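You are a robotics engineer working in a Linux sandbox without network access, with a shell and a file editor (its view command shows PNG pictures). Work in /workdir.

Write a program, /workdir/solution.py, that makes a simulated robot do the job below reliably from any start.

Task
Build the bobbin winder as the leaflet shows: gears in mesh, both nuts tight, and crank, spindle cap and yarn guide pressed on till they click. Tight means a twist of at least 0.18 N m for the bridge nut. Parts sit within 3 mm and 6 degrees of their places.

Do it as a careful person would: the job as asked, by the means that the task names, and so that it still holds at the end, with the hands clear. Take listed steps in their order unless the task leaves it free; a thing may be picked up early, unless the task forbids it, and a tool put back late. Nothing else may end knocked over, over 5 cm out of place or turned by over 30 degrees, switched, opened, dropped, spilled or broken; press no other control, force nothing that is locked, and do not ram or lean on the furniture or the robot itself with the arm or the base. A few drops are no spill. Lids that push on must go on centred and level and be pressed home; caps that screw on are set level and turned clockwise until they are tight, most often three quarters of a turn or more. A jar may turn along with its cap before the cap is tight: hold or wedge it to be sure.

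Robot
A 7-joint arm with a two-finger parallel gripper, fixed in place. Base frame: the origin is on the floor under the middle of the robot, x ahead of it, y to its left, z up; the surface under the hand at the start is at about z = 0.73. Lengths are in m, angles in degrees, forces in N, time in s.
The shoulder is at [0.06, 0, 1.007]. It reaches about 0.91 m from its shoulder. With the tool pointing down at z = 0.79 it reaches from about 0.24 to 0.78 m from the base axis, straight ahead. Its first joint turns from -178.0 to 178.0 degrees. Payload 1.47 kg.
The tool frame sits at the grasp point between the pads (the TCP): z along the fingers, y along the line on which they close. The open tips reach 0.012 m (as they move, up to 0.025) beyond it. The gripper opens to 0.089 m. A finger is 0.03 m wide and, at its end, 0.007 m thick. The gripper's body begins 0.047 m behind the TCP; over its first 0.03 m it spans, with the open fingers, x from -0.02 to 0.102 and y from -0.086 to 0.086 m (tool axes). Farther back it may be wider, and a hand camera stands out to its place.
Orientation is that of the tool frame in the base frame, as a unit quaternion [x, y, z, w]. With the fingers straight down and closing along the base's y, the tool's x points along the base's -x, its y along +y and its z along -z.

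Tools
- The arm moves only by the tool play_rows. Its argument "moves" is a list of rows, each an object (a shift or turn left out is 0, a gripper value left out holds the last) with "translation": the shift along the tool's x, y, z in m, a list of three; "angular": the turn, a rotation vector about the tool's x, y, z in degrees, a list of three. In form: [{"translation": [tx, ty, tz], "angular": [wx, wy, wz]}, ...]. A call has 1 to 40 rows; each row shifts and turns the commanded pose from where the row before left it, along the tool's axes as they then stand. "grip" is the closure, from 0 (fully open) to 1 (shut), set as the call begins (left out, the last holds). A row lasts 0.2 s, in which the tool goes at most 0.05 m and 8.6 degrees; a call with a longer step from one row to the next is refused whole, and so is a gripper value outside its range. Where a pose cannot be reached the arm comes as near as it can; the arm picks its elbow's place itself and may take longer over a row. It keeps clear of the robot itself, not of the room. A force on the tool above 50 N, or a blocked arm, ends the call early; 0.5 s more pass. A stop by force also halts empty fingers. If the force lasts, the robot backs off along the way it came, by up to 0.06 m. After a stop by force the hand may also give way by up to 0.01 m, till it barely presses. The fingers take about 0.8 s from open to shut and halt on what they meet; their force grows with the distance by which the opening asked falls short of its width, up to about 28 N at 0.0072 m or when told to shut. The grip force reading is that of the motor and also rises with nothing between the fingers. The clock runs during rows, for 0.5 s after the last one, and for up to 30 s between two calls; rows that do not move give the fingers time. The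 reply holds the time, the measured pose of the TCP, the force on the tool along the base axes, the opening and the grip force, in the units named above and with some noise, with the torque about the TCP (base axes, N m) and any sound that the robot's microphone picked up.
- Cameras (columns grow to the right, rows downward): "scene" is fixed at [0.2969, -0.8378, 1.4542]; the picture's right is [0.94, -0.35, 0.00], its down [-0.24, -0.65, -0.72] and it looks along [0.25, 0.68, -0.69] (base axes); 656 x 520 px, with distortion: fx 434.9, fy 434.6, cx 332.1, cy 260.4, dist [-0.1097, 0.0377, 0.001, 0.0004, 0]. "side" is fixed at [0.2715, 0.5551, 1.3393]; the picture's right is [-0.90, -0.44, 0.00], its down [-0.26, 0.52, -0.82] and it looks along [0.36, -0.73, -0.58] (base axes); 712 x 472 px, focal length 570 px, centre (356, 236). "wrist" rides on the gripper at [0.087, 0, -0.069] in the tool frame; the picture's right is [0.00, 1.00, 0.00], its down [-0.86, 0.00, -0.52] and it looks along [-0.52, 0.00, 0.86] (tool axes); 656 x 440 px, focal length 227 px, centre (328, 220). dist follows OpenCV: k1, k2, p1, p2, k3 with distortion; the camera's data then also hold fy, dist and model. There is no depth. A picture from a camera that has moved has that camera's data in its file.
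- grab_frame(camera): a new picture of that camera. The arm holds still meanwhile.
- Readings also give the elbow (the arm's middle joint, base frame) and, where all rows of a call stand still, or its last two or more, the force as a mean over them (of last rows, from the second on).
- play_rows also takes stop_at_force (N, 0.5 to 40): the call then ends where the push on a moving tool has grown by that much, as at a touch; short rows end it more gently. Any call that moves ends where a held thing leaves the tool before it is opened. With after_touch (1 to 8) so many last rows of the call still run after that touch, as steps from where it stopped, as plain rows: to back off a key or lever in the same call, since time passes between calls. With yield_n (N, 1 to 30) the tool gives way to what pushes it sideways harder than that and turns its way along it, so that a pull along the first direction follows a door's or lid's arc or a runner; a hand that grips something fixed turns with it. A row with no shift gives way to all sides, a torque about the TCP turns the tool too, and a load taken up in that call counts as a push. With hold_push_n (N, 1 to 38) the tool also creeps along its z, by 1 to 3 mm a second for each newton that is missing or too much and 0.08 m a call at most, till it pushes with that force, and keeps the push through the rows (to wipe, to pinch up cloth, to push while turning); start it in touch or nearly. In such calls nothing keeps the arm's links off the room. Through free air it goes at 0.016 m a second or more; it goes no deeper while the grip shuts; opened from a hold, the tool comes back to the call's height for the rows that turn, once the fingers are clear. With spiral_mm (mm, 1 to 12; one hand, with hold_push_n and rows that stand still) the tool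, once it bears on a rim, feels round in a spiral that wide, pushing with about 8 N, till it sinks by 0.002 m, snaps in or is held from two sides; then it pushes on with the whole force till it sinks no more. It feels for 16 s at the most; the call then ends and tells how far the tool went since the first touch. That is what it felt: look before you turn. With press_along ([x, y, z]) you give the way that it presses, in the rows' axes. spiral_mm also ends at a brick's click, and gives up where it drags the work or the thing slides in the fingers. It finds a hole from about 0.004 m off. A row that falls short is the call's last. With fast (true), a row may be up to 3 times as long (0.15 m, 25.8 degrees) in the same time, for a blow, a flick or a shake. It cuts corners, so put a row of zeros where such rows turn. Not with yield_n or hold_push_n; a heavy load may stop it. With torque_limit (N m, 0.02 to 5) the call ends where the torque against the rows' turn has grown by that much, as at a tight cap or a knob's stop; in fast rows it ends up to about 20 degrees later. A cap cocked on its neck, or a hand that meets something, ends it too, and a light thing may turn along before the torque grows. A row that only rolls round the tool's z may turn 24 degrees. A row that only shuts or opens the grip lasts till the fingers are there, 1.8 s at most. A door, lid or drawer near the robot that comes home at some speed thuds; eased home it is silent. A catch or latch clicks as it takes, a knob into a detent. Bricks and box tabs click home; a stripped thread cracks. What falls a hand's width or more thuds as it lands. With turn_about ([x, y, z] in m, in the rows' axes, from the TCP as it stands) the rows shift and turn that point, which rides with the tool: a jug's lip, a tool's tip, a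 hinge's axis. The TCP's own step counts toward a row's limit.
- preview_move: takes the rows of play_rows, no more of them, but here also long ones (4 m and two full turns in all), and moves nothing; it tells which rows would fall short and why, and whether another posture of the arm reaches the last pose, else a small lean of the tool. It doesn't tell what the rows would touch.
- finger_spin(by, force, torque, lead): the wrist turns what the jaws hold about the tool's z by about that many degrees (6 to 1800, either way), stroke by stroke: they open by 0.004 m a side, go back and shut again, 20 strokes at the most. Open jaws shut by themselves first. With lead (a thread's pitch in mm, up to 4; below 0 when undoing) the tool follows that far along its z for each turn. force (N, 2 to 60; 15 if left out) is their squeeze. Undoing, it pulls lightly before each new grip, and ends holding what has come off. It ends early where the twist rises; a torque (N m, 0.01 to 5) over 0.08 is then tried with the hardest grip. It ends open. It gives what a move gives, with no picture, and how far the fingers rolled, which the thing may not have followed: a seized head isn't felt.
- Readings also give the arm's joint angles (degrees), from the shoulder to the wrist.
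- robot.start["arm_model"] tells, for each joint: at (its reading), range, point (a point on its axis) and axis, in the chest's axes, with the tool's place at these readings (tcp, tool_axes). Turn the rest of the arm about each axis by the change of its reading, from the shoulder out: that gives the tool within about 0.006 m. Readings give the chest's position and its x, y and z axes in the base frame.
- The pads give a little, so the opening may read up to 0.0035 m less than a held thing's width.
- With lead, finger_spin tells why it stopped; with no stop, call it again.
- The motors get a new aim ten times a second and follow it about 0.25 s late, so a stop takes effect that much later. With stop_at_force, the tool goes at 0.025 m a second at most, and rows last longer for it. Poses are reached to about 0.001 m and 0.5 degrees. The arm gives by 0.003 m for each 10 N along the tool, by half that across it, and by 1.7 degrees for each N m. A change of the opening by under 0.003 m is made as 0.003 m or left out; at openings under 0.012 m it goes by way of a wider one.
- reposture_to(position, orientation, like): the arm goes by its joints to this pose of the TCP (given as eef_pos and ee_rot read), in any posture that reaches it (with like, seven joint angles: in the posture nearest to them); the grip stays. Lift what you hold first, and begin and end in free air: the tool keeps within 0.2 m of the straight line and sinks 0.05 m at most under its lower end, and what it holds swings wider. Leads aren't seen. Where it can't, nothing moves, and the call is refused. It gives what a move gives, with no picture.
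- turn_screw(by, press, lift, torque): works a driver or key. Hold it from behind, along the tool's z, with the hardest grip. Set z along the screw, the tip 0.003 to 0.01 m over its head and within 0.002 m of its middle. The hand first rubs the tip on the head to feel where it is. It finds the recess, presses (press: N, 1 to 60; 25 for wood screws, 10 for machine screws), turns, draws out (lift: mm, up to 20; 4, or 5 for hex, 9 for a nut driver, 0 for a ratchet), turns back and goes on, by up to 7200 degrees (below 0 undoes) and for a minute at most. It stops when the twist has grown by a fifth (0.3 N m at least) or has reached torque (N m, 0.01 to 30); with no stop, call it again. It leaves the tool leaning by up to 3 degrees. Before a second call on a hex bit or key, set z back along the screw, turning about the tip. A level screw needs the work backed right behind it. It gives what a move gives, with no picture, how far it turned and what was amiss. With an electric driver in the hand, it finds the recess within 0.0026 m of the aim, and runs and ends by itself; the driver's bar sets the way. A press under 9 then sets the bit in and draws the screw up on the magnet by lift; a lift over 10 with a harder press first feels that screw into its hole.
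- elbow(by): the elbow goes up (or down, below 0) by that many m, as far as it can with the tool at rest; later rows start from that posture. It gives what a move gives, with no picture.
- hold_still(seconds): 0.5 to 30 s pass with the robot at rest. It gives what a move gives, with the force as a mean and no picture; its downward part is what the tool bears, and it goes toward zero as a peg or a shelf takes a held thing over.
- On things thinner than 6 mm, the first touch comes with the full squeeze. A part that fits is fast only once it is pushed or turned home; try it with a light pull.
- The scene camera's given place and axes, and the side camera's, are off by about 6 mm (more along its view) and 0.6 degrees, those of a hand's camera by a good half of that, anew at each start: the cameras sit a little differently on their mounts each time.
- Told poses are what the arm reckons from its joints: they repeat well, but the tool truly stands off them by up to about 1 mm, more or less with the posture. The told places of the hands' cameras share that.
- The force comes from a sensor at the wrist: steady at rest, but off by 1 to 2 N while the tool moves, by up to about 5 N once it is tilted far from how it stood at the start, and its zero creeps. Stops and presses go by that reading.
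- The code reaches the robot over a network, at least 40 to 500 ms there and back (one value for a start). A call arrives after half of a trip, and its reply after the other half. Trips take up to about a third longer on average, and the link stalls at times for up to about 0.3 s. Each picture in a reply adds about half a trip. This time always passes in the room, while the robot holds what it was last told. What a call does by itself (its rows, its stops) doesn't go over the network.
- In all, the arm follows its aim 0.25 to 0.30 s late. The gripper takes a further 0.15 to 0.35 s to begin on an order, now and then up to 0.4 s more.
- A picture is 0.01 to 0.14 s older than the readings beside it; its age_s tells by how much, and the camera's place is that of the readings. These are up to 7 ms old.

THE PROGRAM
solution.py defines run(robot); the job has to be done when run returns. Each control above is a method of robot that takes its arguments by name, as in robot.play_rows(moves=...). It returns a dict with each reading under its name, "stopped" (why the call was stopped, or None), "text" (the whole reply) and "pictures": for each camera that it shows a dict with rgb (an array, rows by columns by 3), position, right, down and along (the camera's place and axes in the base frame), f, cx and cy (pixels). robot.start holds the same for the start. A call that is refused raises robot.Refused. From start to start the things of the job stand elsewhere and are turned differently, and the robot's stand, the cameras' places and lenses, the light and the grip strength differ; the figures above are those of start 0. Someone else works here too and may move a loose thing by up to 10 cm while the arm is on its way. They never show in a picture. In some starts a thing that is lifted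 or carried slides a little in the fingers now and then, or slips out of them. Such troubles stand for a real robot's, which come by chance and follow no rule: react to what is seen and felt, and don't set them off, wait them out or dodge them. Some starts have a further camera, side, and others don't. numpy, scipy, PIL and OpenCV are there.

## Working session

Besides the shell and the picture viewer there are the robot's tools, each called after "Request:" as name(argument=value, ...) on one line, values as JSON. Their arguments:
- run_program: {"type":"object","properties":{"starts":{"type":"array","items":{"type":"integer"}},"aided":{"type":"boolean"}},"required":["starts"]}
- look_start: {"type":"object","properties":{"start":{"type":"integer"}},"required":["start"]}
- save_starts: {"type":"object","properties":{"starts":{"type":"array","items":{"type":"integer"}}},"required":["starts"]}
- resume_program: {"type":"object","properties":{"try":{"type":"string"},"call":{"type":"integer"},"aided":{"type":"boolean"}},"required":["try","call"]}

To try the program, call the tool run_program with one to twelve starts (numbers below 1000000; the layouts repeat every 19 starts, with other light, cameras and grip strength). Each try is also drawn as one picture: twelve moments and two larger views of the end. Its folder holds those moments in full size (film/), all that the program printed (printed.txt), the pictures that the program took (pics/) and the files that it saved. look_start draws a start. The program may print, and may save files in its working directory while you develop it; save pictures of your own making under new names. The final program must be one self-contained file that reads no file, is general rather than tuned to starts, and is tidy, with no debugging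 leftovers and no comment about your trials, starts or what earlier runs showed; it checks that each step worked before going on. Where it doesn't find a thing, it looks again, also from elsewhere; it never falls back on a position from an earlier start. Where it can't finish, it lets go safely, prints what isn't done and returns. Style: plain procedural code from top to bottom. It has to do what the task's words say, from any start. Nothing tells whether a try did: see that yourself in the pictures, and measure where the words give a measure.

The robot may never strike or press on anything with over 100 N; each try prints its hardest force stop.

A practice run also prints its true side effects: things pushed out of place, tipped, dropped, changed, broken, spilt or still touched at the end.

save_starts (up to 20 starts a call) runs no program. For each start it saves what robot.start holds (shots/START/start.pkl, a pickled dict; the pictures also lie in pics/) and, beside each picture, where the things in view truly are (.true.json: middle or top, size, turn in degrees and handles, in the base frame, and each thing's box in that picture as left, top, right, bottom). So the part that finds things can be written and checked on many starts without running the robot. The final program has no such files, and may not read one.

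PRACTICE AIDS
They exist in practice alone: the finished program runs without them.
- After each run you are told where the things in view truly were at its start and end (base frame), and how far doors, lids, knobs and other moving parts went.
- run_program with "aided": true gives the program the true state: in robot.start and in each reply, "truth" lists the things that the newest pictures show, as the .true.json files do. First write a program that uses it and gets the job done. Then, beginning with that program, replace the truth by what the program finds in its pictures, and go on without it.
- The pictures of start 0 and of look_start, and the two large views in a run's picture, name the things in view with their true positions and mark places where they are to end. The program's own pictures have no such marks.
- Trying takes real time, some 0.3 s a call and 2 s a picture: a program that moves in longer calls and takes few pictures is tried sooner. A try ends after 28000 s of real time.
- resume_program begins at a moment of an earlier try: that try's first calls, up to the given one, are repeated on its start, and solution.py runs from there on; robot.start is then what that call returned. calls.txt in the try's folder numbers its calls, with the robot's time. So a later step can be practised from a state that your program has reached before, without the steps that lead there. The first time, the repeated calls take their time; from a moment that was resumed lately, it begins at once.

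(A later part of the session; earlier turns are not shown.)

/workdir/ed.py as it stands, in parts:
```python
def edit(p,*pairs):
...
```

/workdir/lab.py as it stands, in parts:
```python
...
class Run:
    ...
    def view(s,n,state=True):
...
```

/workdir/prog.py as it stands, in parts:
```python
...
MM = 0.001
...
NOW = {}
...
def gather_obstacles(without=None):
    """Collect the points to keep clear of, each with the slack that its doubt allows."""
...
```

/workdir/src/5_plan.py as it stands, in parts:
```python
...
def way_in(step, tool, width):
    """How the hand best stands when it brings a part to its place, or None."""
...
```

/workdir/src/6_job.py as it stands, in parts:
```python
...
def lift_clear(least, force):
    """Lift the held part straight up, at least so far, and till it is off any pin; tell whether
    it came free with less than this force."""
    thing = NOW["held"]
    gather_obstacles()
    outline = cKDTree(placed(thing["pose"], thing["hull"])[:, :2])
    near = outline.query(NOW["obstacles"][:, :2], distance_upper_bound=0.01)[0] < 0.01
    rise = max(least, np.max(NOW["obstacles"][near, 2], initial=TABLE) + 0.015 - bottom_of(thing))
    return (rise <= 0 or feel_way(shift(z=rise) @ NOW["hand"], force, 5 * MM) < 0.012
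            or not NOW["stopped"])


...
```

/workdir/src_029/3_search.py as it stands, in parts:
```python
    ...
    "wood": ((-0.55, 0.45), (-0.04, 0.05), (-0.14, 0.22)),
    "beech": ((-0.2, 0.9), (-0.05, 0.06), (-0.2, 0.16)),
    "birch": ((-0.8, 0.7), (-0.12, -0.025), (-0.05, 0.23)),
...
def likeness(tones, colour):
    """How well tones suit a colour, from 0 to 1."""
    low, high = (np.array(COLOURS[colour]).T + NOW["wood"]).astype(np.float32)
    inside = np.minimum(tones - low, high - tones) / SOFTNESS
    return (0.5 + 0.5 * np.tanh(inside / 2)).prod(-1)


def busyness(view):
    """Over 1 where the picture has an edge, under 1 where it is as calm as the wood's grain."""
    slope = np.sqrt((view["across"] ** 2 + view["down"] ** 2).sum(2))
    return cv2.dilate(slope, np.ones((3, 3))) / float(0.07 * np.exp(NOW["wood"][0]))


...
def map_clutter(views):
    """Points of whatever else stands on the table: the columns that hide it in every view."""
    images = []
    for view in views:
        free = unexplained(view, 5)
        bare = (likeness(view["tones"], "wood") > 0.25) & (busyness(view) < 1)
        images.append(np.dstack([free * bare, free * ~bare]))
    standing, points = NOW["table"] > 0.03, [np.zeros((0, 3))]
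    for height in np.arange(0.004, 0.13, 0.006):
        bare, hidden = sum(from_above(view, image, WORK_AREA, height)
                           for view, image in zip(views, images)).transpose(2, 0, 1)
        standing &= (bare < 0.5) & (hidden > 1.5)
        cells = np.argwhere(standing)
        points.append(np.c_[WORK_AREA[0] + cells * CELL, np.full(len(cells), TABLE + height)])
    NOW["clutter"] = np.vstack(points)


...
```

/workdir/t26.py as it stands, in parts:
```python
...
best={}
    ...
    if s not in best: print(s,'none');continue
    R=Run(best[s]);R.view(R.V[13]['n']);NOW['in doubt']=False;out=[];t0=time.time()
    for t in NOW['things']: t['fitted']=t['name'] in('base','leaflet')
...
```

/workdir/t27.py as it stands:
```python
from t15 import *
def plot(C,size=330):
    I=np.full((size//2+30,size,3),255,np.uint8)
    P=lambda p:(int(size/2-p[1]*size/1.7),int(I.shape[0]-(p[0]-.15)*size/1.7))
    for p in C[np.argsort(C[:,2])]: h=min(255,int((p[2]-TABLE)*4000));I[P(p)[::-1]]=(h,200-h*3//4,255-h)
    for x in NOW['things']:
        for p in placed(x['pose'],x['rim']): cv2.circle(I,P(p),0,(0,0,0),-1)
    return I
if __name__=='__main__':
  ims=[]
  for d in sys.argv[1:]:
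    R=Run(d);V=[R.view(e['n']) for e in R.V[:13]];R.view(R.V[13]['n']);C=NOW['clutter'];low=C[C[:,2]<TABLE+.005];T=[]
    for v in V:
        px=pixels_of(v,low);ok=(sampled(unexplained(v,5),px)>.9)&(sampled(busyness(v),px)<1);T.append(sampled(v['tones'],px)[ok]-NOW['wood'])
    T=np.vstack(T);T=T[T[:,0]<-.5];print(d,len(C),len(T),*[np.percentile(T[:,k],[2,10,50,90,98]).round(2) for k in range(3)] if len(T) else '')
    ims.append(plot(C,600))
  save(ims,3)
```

View /workdir/v/a.png

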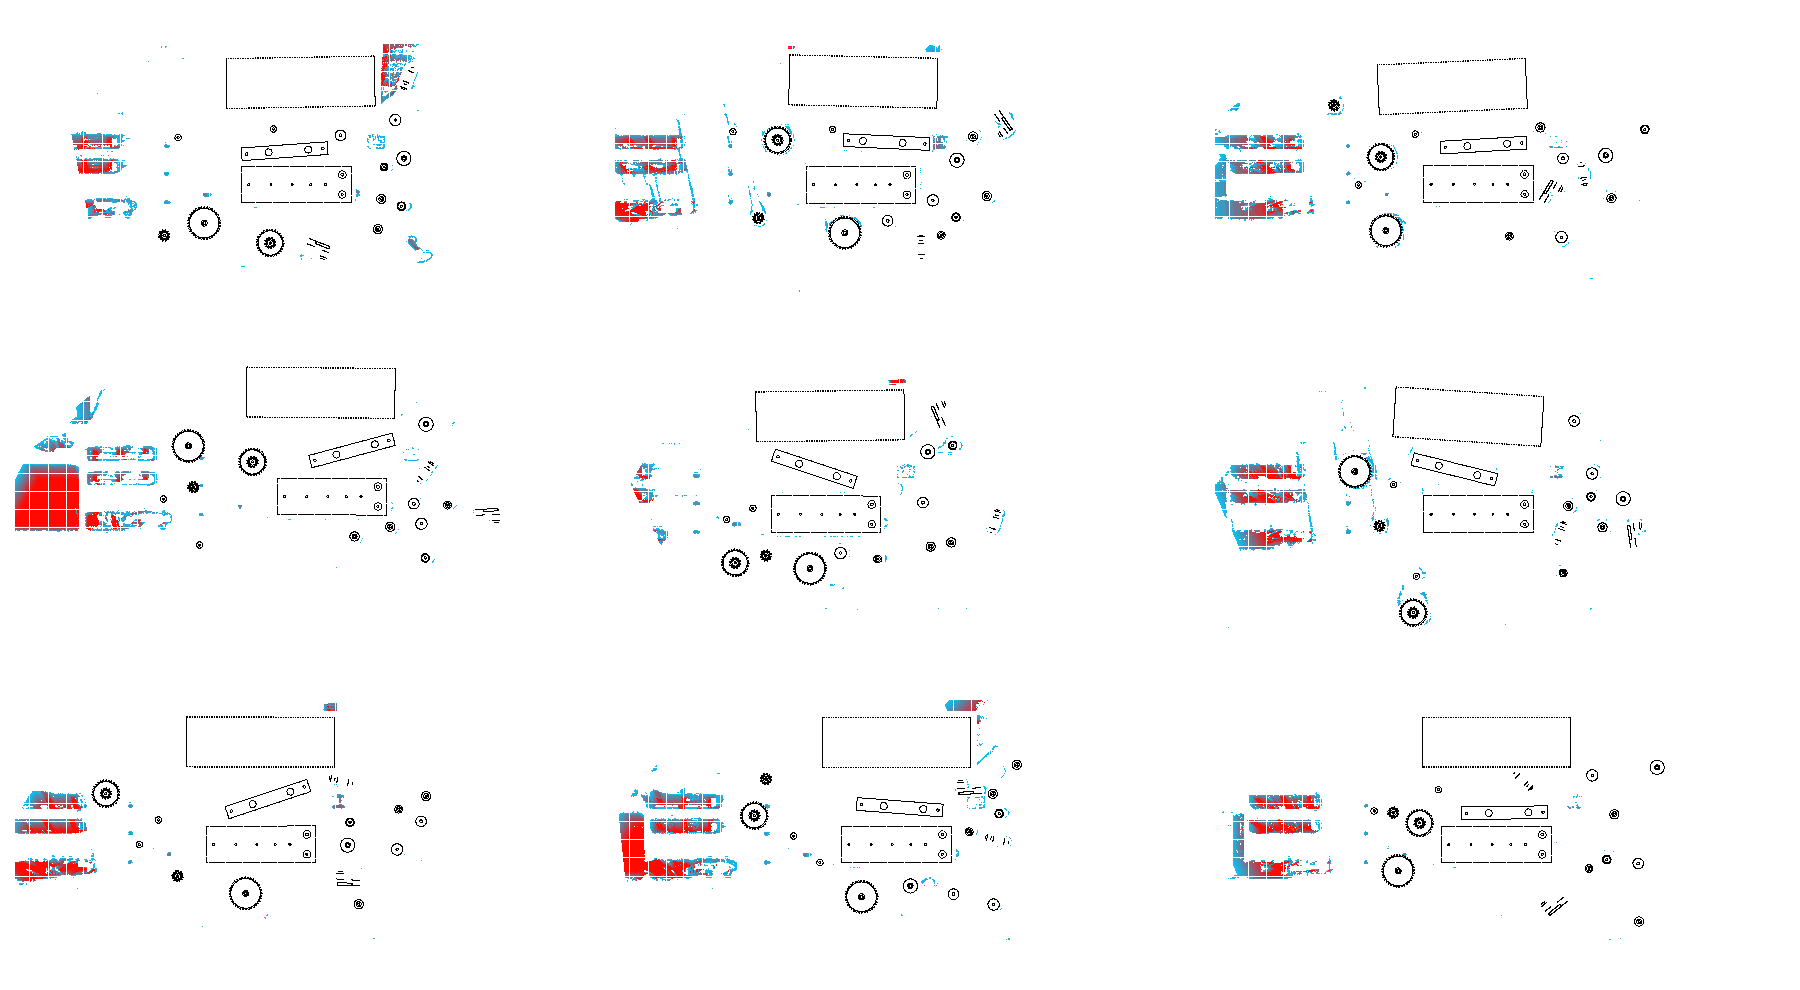

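```bash
cd /workdir && export OMP_NUM_THREADS=1 OPENBLAS_NUM_THREADS=1 && python - <<'E'
from ed import edit
edit('src/3_search.py',
'''    "beech":''','''    "shade": ((-1.3, -0.3), (-0.04, 0.07), (-0.18, 0.12)),
    "beech":''',
'''        bare = (likeness(view["tones"], "wood") > 0.25) & (busyness(view) < 1)
''','''        wooden = np.maximum(likeness(view["tones"], "wood"), likeness(view["tones"], "shade"))
        bare = (wooden > 0.25) & (busyness(view) < 1)
''')
edit('src/6_job.py','''    gather_obstacles()
    way = way_in(step, inv(thing["in hand"]), thing["width"])
''','''    gather_obstacles()
    # The grasp came out a little otherwise than planned, which may use up some of the margin.
    NOW["slack"] += 1.5 * MM
    way = way_in(step, inv(thing["in hand"]), thing["width"])
''')
edit('t27.py',"R.view(R.V[13]['n']);C=","R.view(R.V[13]['n']);map_clutter(V);C=")
edit('t26.py',"R=Run(best[s]);R.view(R.V[13]['n']);","R=Run(best[s]);V=[R.view(e['n']) for e in R.V[:13]];R.view(R.V[13]['n']);NOW['table']=R.L['table'];map_clutter(V);")
E
python t27.py 027_start60 030_start100 030_start102 030_start107 030_start109 030_start113 030_start101 030_start112 030_start111 >/dev/null & python t26.py 0 1 3; wait
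```

```text
3 [spacer 4.0] space:18@89/25>89/25 crank:65@-21/0>-120/0 crank:65@-120/55>-55/-35 tensi:32@-14/15>-45/15 yarn@-22/45 31s
```

View /workdir/v/a.png

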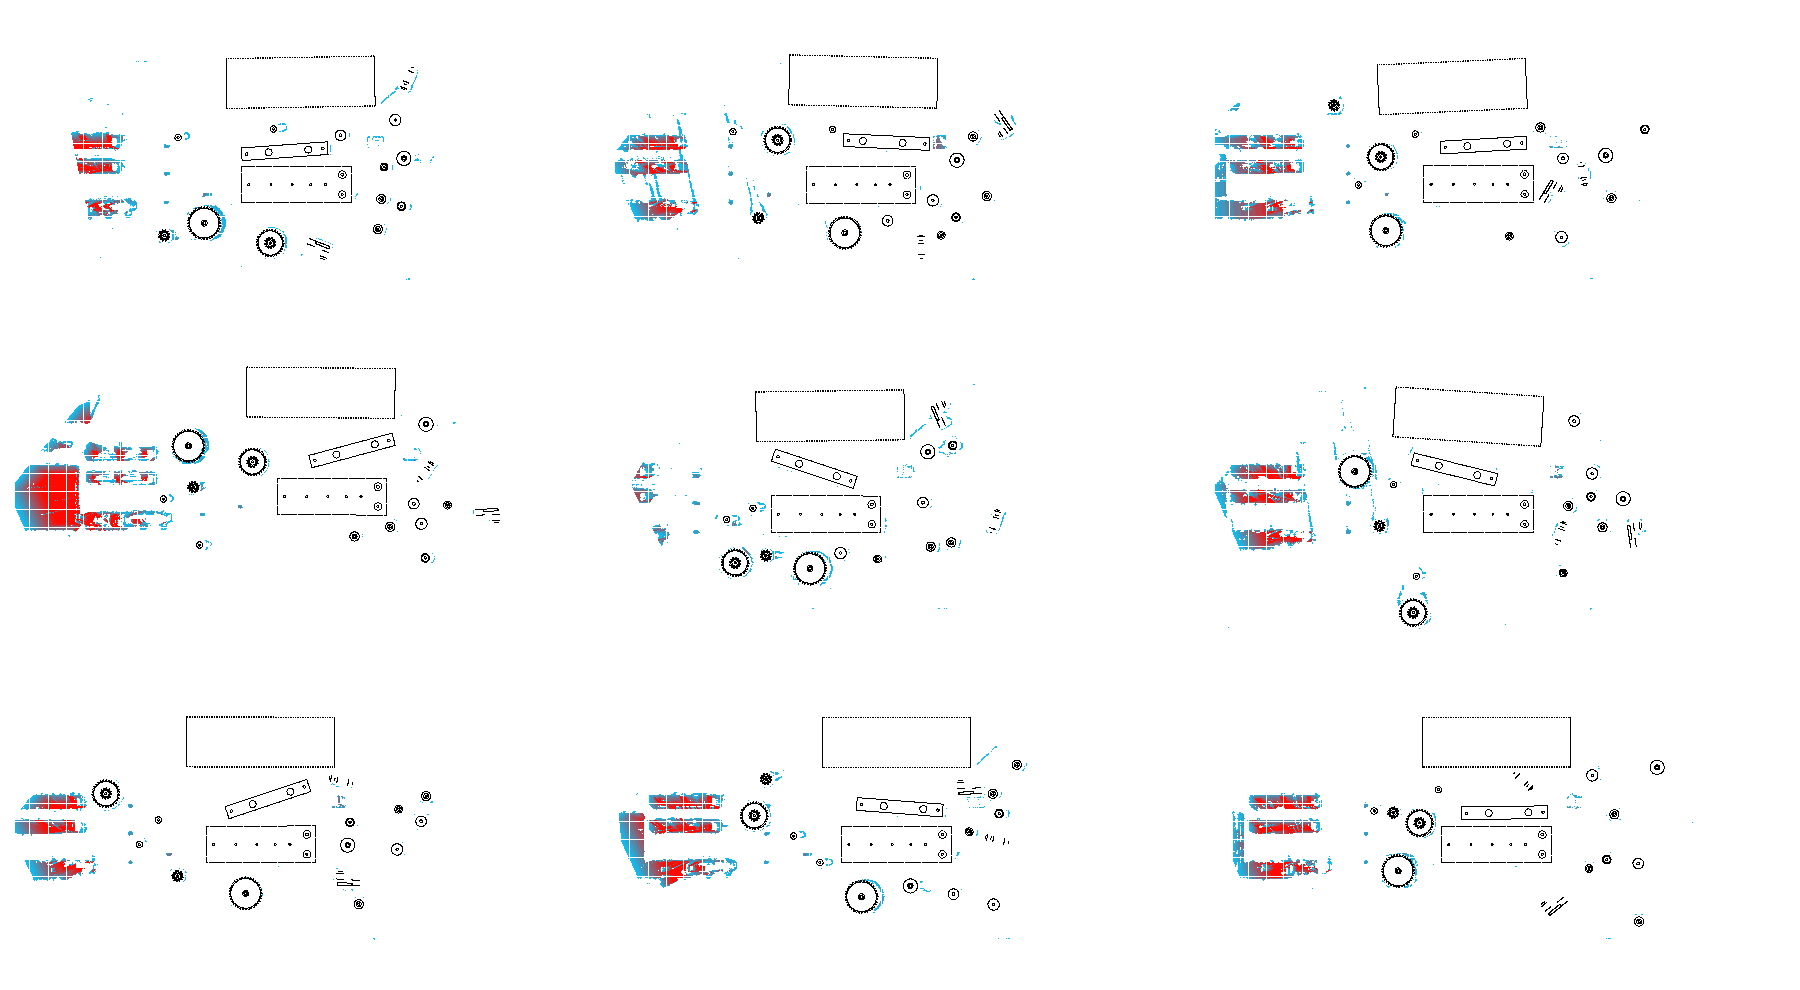

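```bash
cd /workdir && export OMP_NUM_THREADS=1 OPENBLAS_NUM_THREADS=1 && ./build.sh && python lint.py | tail -20 && wc -l solution.py && cat build.sh
```

```text
1947 solution.py
grasps_of shadows {'y', 'roll'}
way_down shadows {'roll'}
free_spots shadows {'radius'}
grasp_to_fit shadows {'step'}
grasp_to_move shadows {'step'}
way_to_push shadows {'y'}
step_of shadows {'let_go', 'at'}
place_of shadows {'step'}
way_in shadows {'step'}
views_of_table shadows {'radius'}
first_grasp shadows {'step'}
choose_part shadows {'step'}
rolling shadows {'count'}
thread_on shadows {'step'}
free_roll shadows {'step'}
tighten shadows {'step'}
put_in_place shadows {'step'}
do_step shadows {'step'}
run shadows {'step'}
long []
1947 solution.py
#!/bin/bash
cd /workdir
cat src/*.py > prog.py
if [ "$1" = dbg ]; then cat prog.py dbg.py $2 > solution.py; else cp prog.py solution.py; fi
python -m py_compile solution.py && wc -l solution.py
```

```bash
cd /workdir && ./build.sh dbg && cat dbg.py | head -120 && cat rs.sh
```

```text
2027 solution.py


# ======================= DEV WRAPPER
import pickle, time, traceback
np.set_printoptions(precision=4, suppress=True, linewidth=220)
DBG = dict(views=[], f=open('trace.txt', 'w'), clock=0, n=0, truth=[], depth=0)
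_print = print
def tr(*a):
    _print('%4d %6.1f' % (DBG['n'], DBG['clock']), ' ' * DBG['depth'], *a, file=DBG['f'], flush=True)
def print(*a):
    tr('PRINT', *a); _print('[%d]' % DBG['clock'], *a)
    import sys
    if sys.exc_info()[0] not in (None, Setback) and 'Traceback' not in str(a): tr('CRASH', traceback.format_exc()[-900:])
SKIP = ('clock','eef_pos','ee_rot','force','wrist_torque','opening','grip_force','joint angles','elbow','chest position','chest axes','mean force')
class Spy:
    def __init__(s, robot): s.r = robot; s.start = robot.start; s.Refused = robot.Refused
    def __getattr__(s, name):
        def call(**k):
            try: r = getattr(s.r, name)(**k)
            except s.Refused as e: tr('REFUSED', name, e, k); raise
            DBG['n'] += 1
            if 'truth' in r: DBG['truth'] = r['truth']
            if name != 'grab_frame':
                DBG['clock'] = r['clock']
                txt = ' / '.join(l.split('; the commanded')[0].replace('the force on the tool changed by as much as was asked', 'touch')[:200] for l in r['text'].split('\n') if l.split(':')[0] not in SKIP and 'joints allow' not in l)
                o = {a: (round(b, 2) if isinstance(b, float) else b) for a, b in k.items() if a in ('grip', 'stop_at_force', 'hold_push_n', 'spiral_mm')}
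                tr('.', name[:4], len(k.get('moves', [])), *['%s=%s' % (a[:6], b) for a, b in o.items()], 'p', r['eef_pos'], 'F', r['force'], 'Tz', r['wrist_torque'][2], 'o', r['opening'], 'g', r['grip_force'], 'q', [round(x) for x in r['joint angles']], txt)
            return r
        return call
NAMES = {'winder base': 'base', 'wooden bobbin': 'bobbin', 'bridge nut': 'nut'}
def versus(thing):
    T = [t for t in DBG['truth'] if NAMES.get(t['name'], t['name']) == thing['name']]
    if not T: return ''
    c = middle_of(thing); t = min(T, key=lambda t: norm(c - t['centre']))
    return 'err %s tilt %s' % (((c - t['centre']) * 1e3).round(1), t['tilt'])
def six(p): return (p[:3, 3] * 1e3).round(1).tolist() + np.degrees(rotation_vector(p)).round(1).tolist()
def wrap(name, before=None, after=None):
    f = globals()[name]
    def g(*a, **k):
        if before: tr(name.upper(), before(*a, **k))
        DBG['depth'] += 1; t0 = time.time()
        try: r = f(*a, **k)
        finally: DBG['depth'] -= 1
        if after: tr(name.upper(), '->', after(r, *a, **k), '(%.0fs)' % (time.time() - t0))
        return r
    globals()[name] = g
def _look(v):
    DBG['views'].append(dict(n=DBG['n'], hand=v['hand'], opening=v['opening'], truth=DBG['truth'], mount=NOW['mount'], held=NOW['held'] and NOW['held']['name'],
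        things=[(t['name'], t['pose'], t['fitted']) for t in NOW['things']]))
    DBG['view'] = v
    return len(DBG['views']) - 1, held_err()
def hd(h): return 'az %d tilt %d' % (heading(h[:, 0]), angle_between(h[:3, 2], -UP) * np.sign(h[2, 0] + 1e-9))
wrap('look', after=_look)
wrap('do_step', lambda s: s['name'], lambda r, s: r)
wrap('take_stock', lambda: missing(), lambda r: (missing(), six(inv(DBG['m0']) @ NOW['mount'])))
wrap('search', after=lambda r, n, *a, **k: r and '%s %.2f %s up %.0f askew %s' % (n, r['rating'], middle_of(r), angle_between(r['pose'][:3, 2], UP), r['awkward']))
wrap('choose_part', after=lambda r, s: (middle_of(r[0]), hd(r[1]['twin'] @ r[1]['tool']), round(r[1]['opening'], 3), 'down' in r[1] and r[1]['down'][:2, 3]))
wrap('is_there', after=lambda r, t, v, *a: '%s %s %.2f %s' % (t['name'], r, rating(t, v), versus(t)))
def held_err():
    t = NOW['held']; return versus(dict(t, pose=NOW['hand'] @ t['in hand'])) if t else ''
wrap('is_seated', after=lambda r, t, v: '%s %s %s' % (t['name'], r, versus(t)))
wrap('follow_base', after=lambda r: '%s %s' % (r, versus(NOW['base'])))
wrap('base_as_seen', after=lambda r, v: '%s gain %.2f %s' % (r[0] is not None, r[1], versus(NOW['base'])))
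wrap('move_winder', lambda p: ((p - NOW['base']['pose'])[:3, 3] * 1e3).round(1))
wrap('nut_stroke', after=lambda r, h, a: '%d %.2f' % (a, r))
_rating = rating
def rating(t, v):
    r = _rating(t, v)
    if 'step' in t: tr('RATING', t['name'], '%.2f' % r, len(v))
    return r
wrap('feel_way', after=lambda r, *a, **k: 'short %.1f' % (r * 1e3))
for n in ('set_down', 'thread_on', 'let_go', 'get_clear'): wrap(n, lambda *a: '')
for n in ('tighten', 'press_home'): wrap(n, lambda *a: '', lambda r, *a: r)
wrap('learn_mount', after=lambda r, p: DBG.update(m0=NOW['mount']))
_run = run
def run(robot):
    try: _run(Spy(robot))
    except Exception: print(traceback.format_exc()[-900:])
    finally:
        pickle.dump(dict(views=DBG['views'], start={k: v for k, v in robot.start.items() if k != 'pictures'}, wood=NOW.get('wood'), table=NOW.get('table'), clutter=NOW.get('clutter')), open('log.pkl', 'wb'))
#!/bin/bash
# rs.sh runprefix : short summary
for d in runs/$1*; do echo "== ${d#runs/} $(tail -1 $d/trace.txt | awk '{print $2}')s strokes $(grep -c NUT_STROKE $d/trace.txt) spins $(grep -c '\. fing' $d/trace.txt) refused $(grep -c REFUSED $d/trace.txt) base $(grep MOVE_WINDER $d/trace.txt | sed 's/.*MOVE_WINDER//; s/  */ /g' | tr -d '\n')"; grep PRINT $d/trace.txt | sed 's/  */ /g; s/PRINT//; s/Beginning again: //' | cut -c1-200; done
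```

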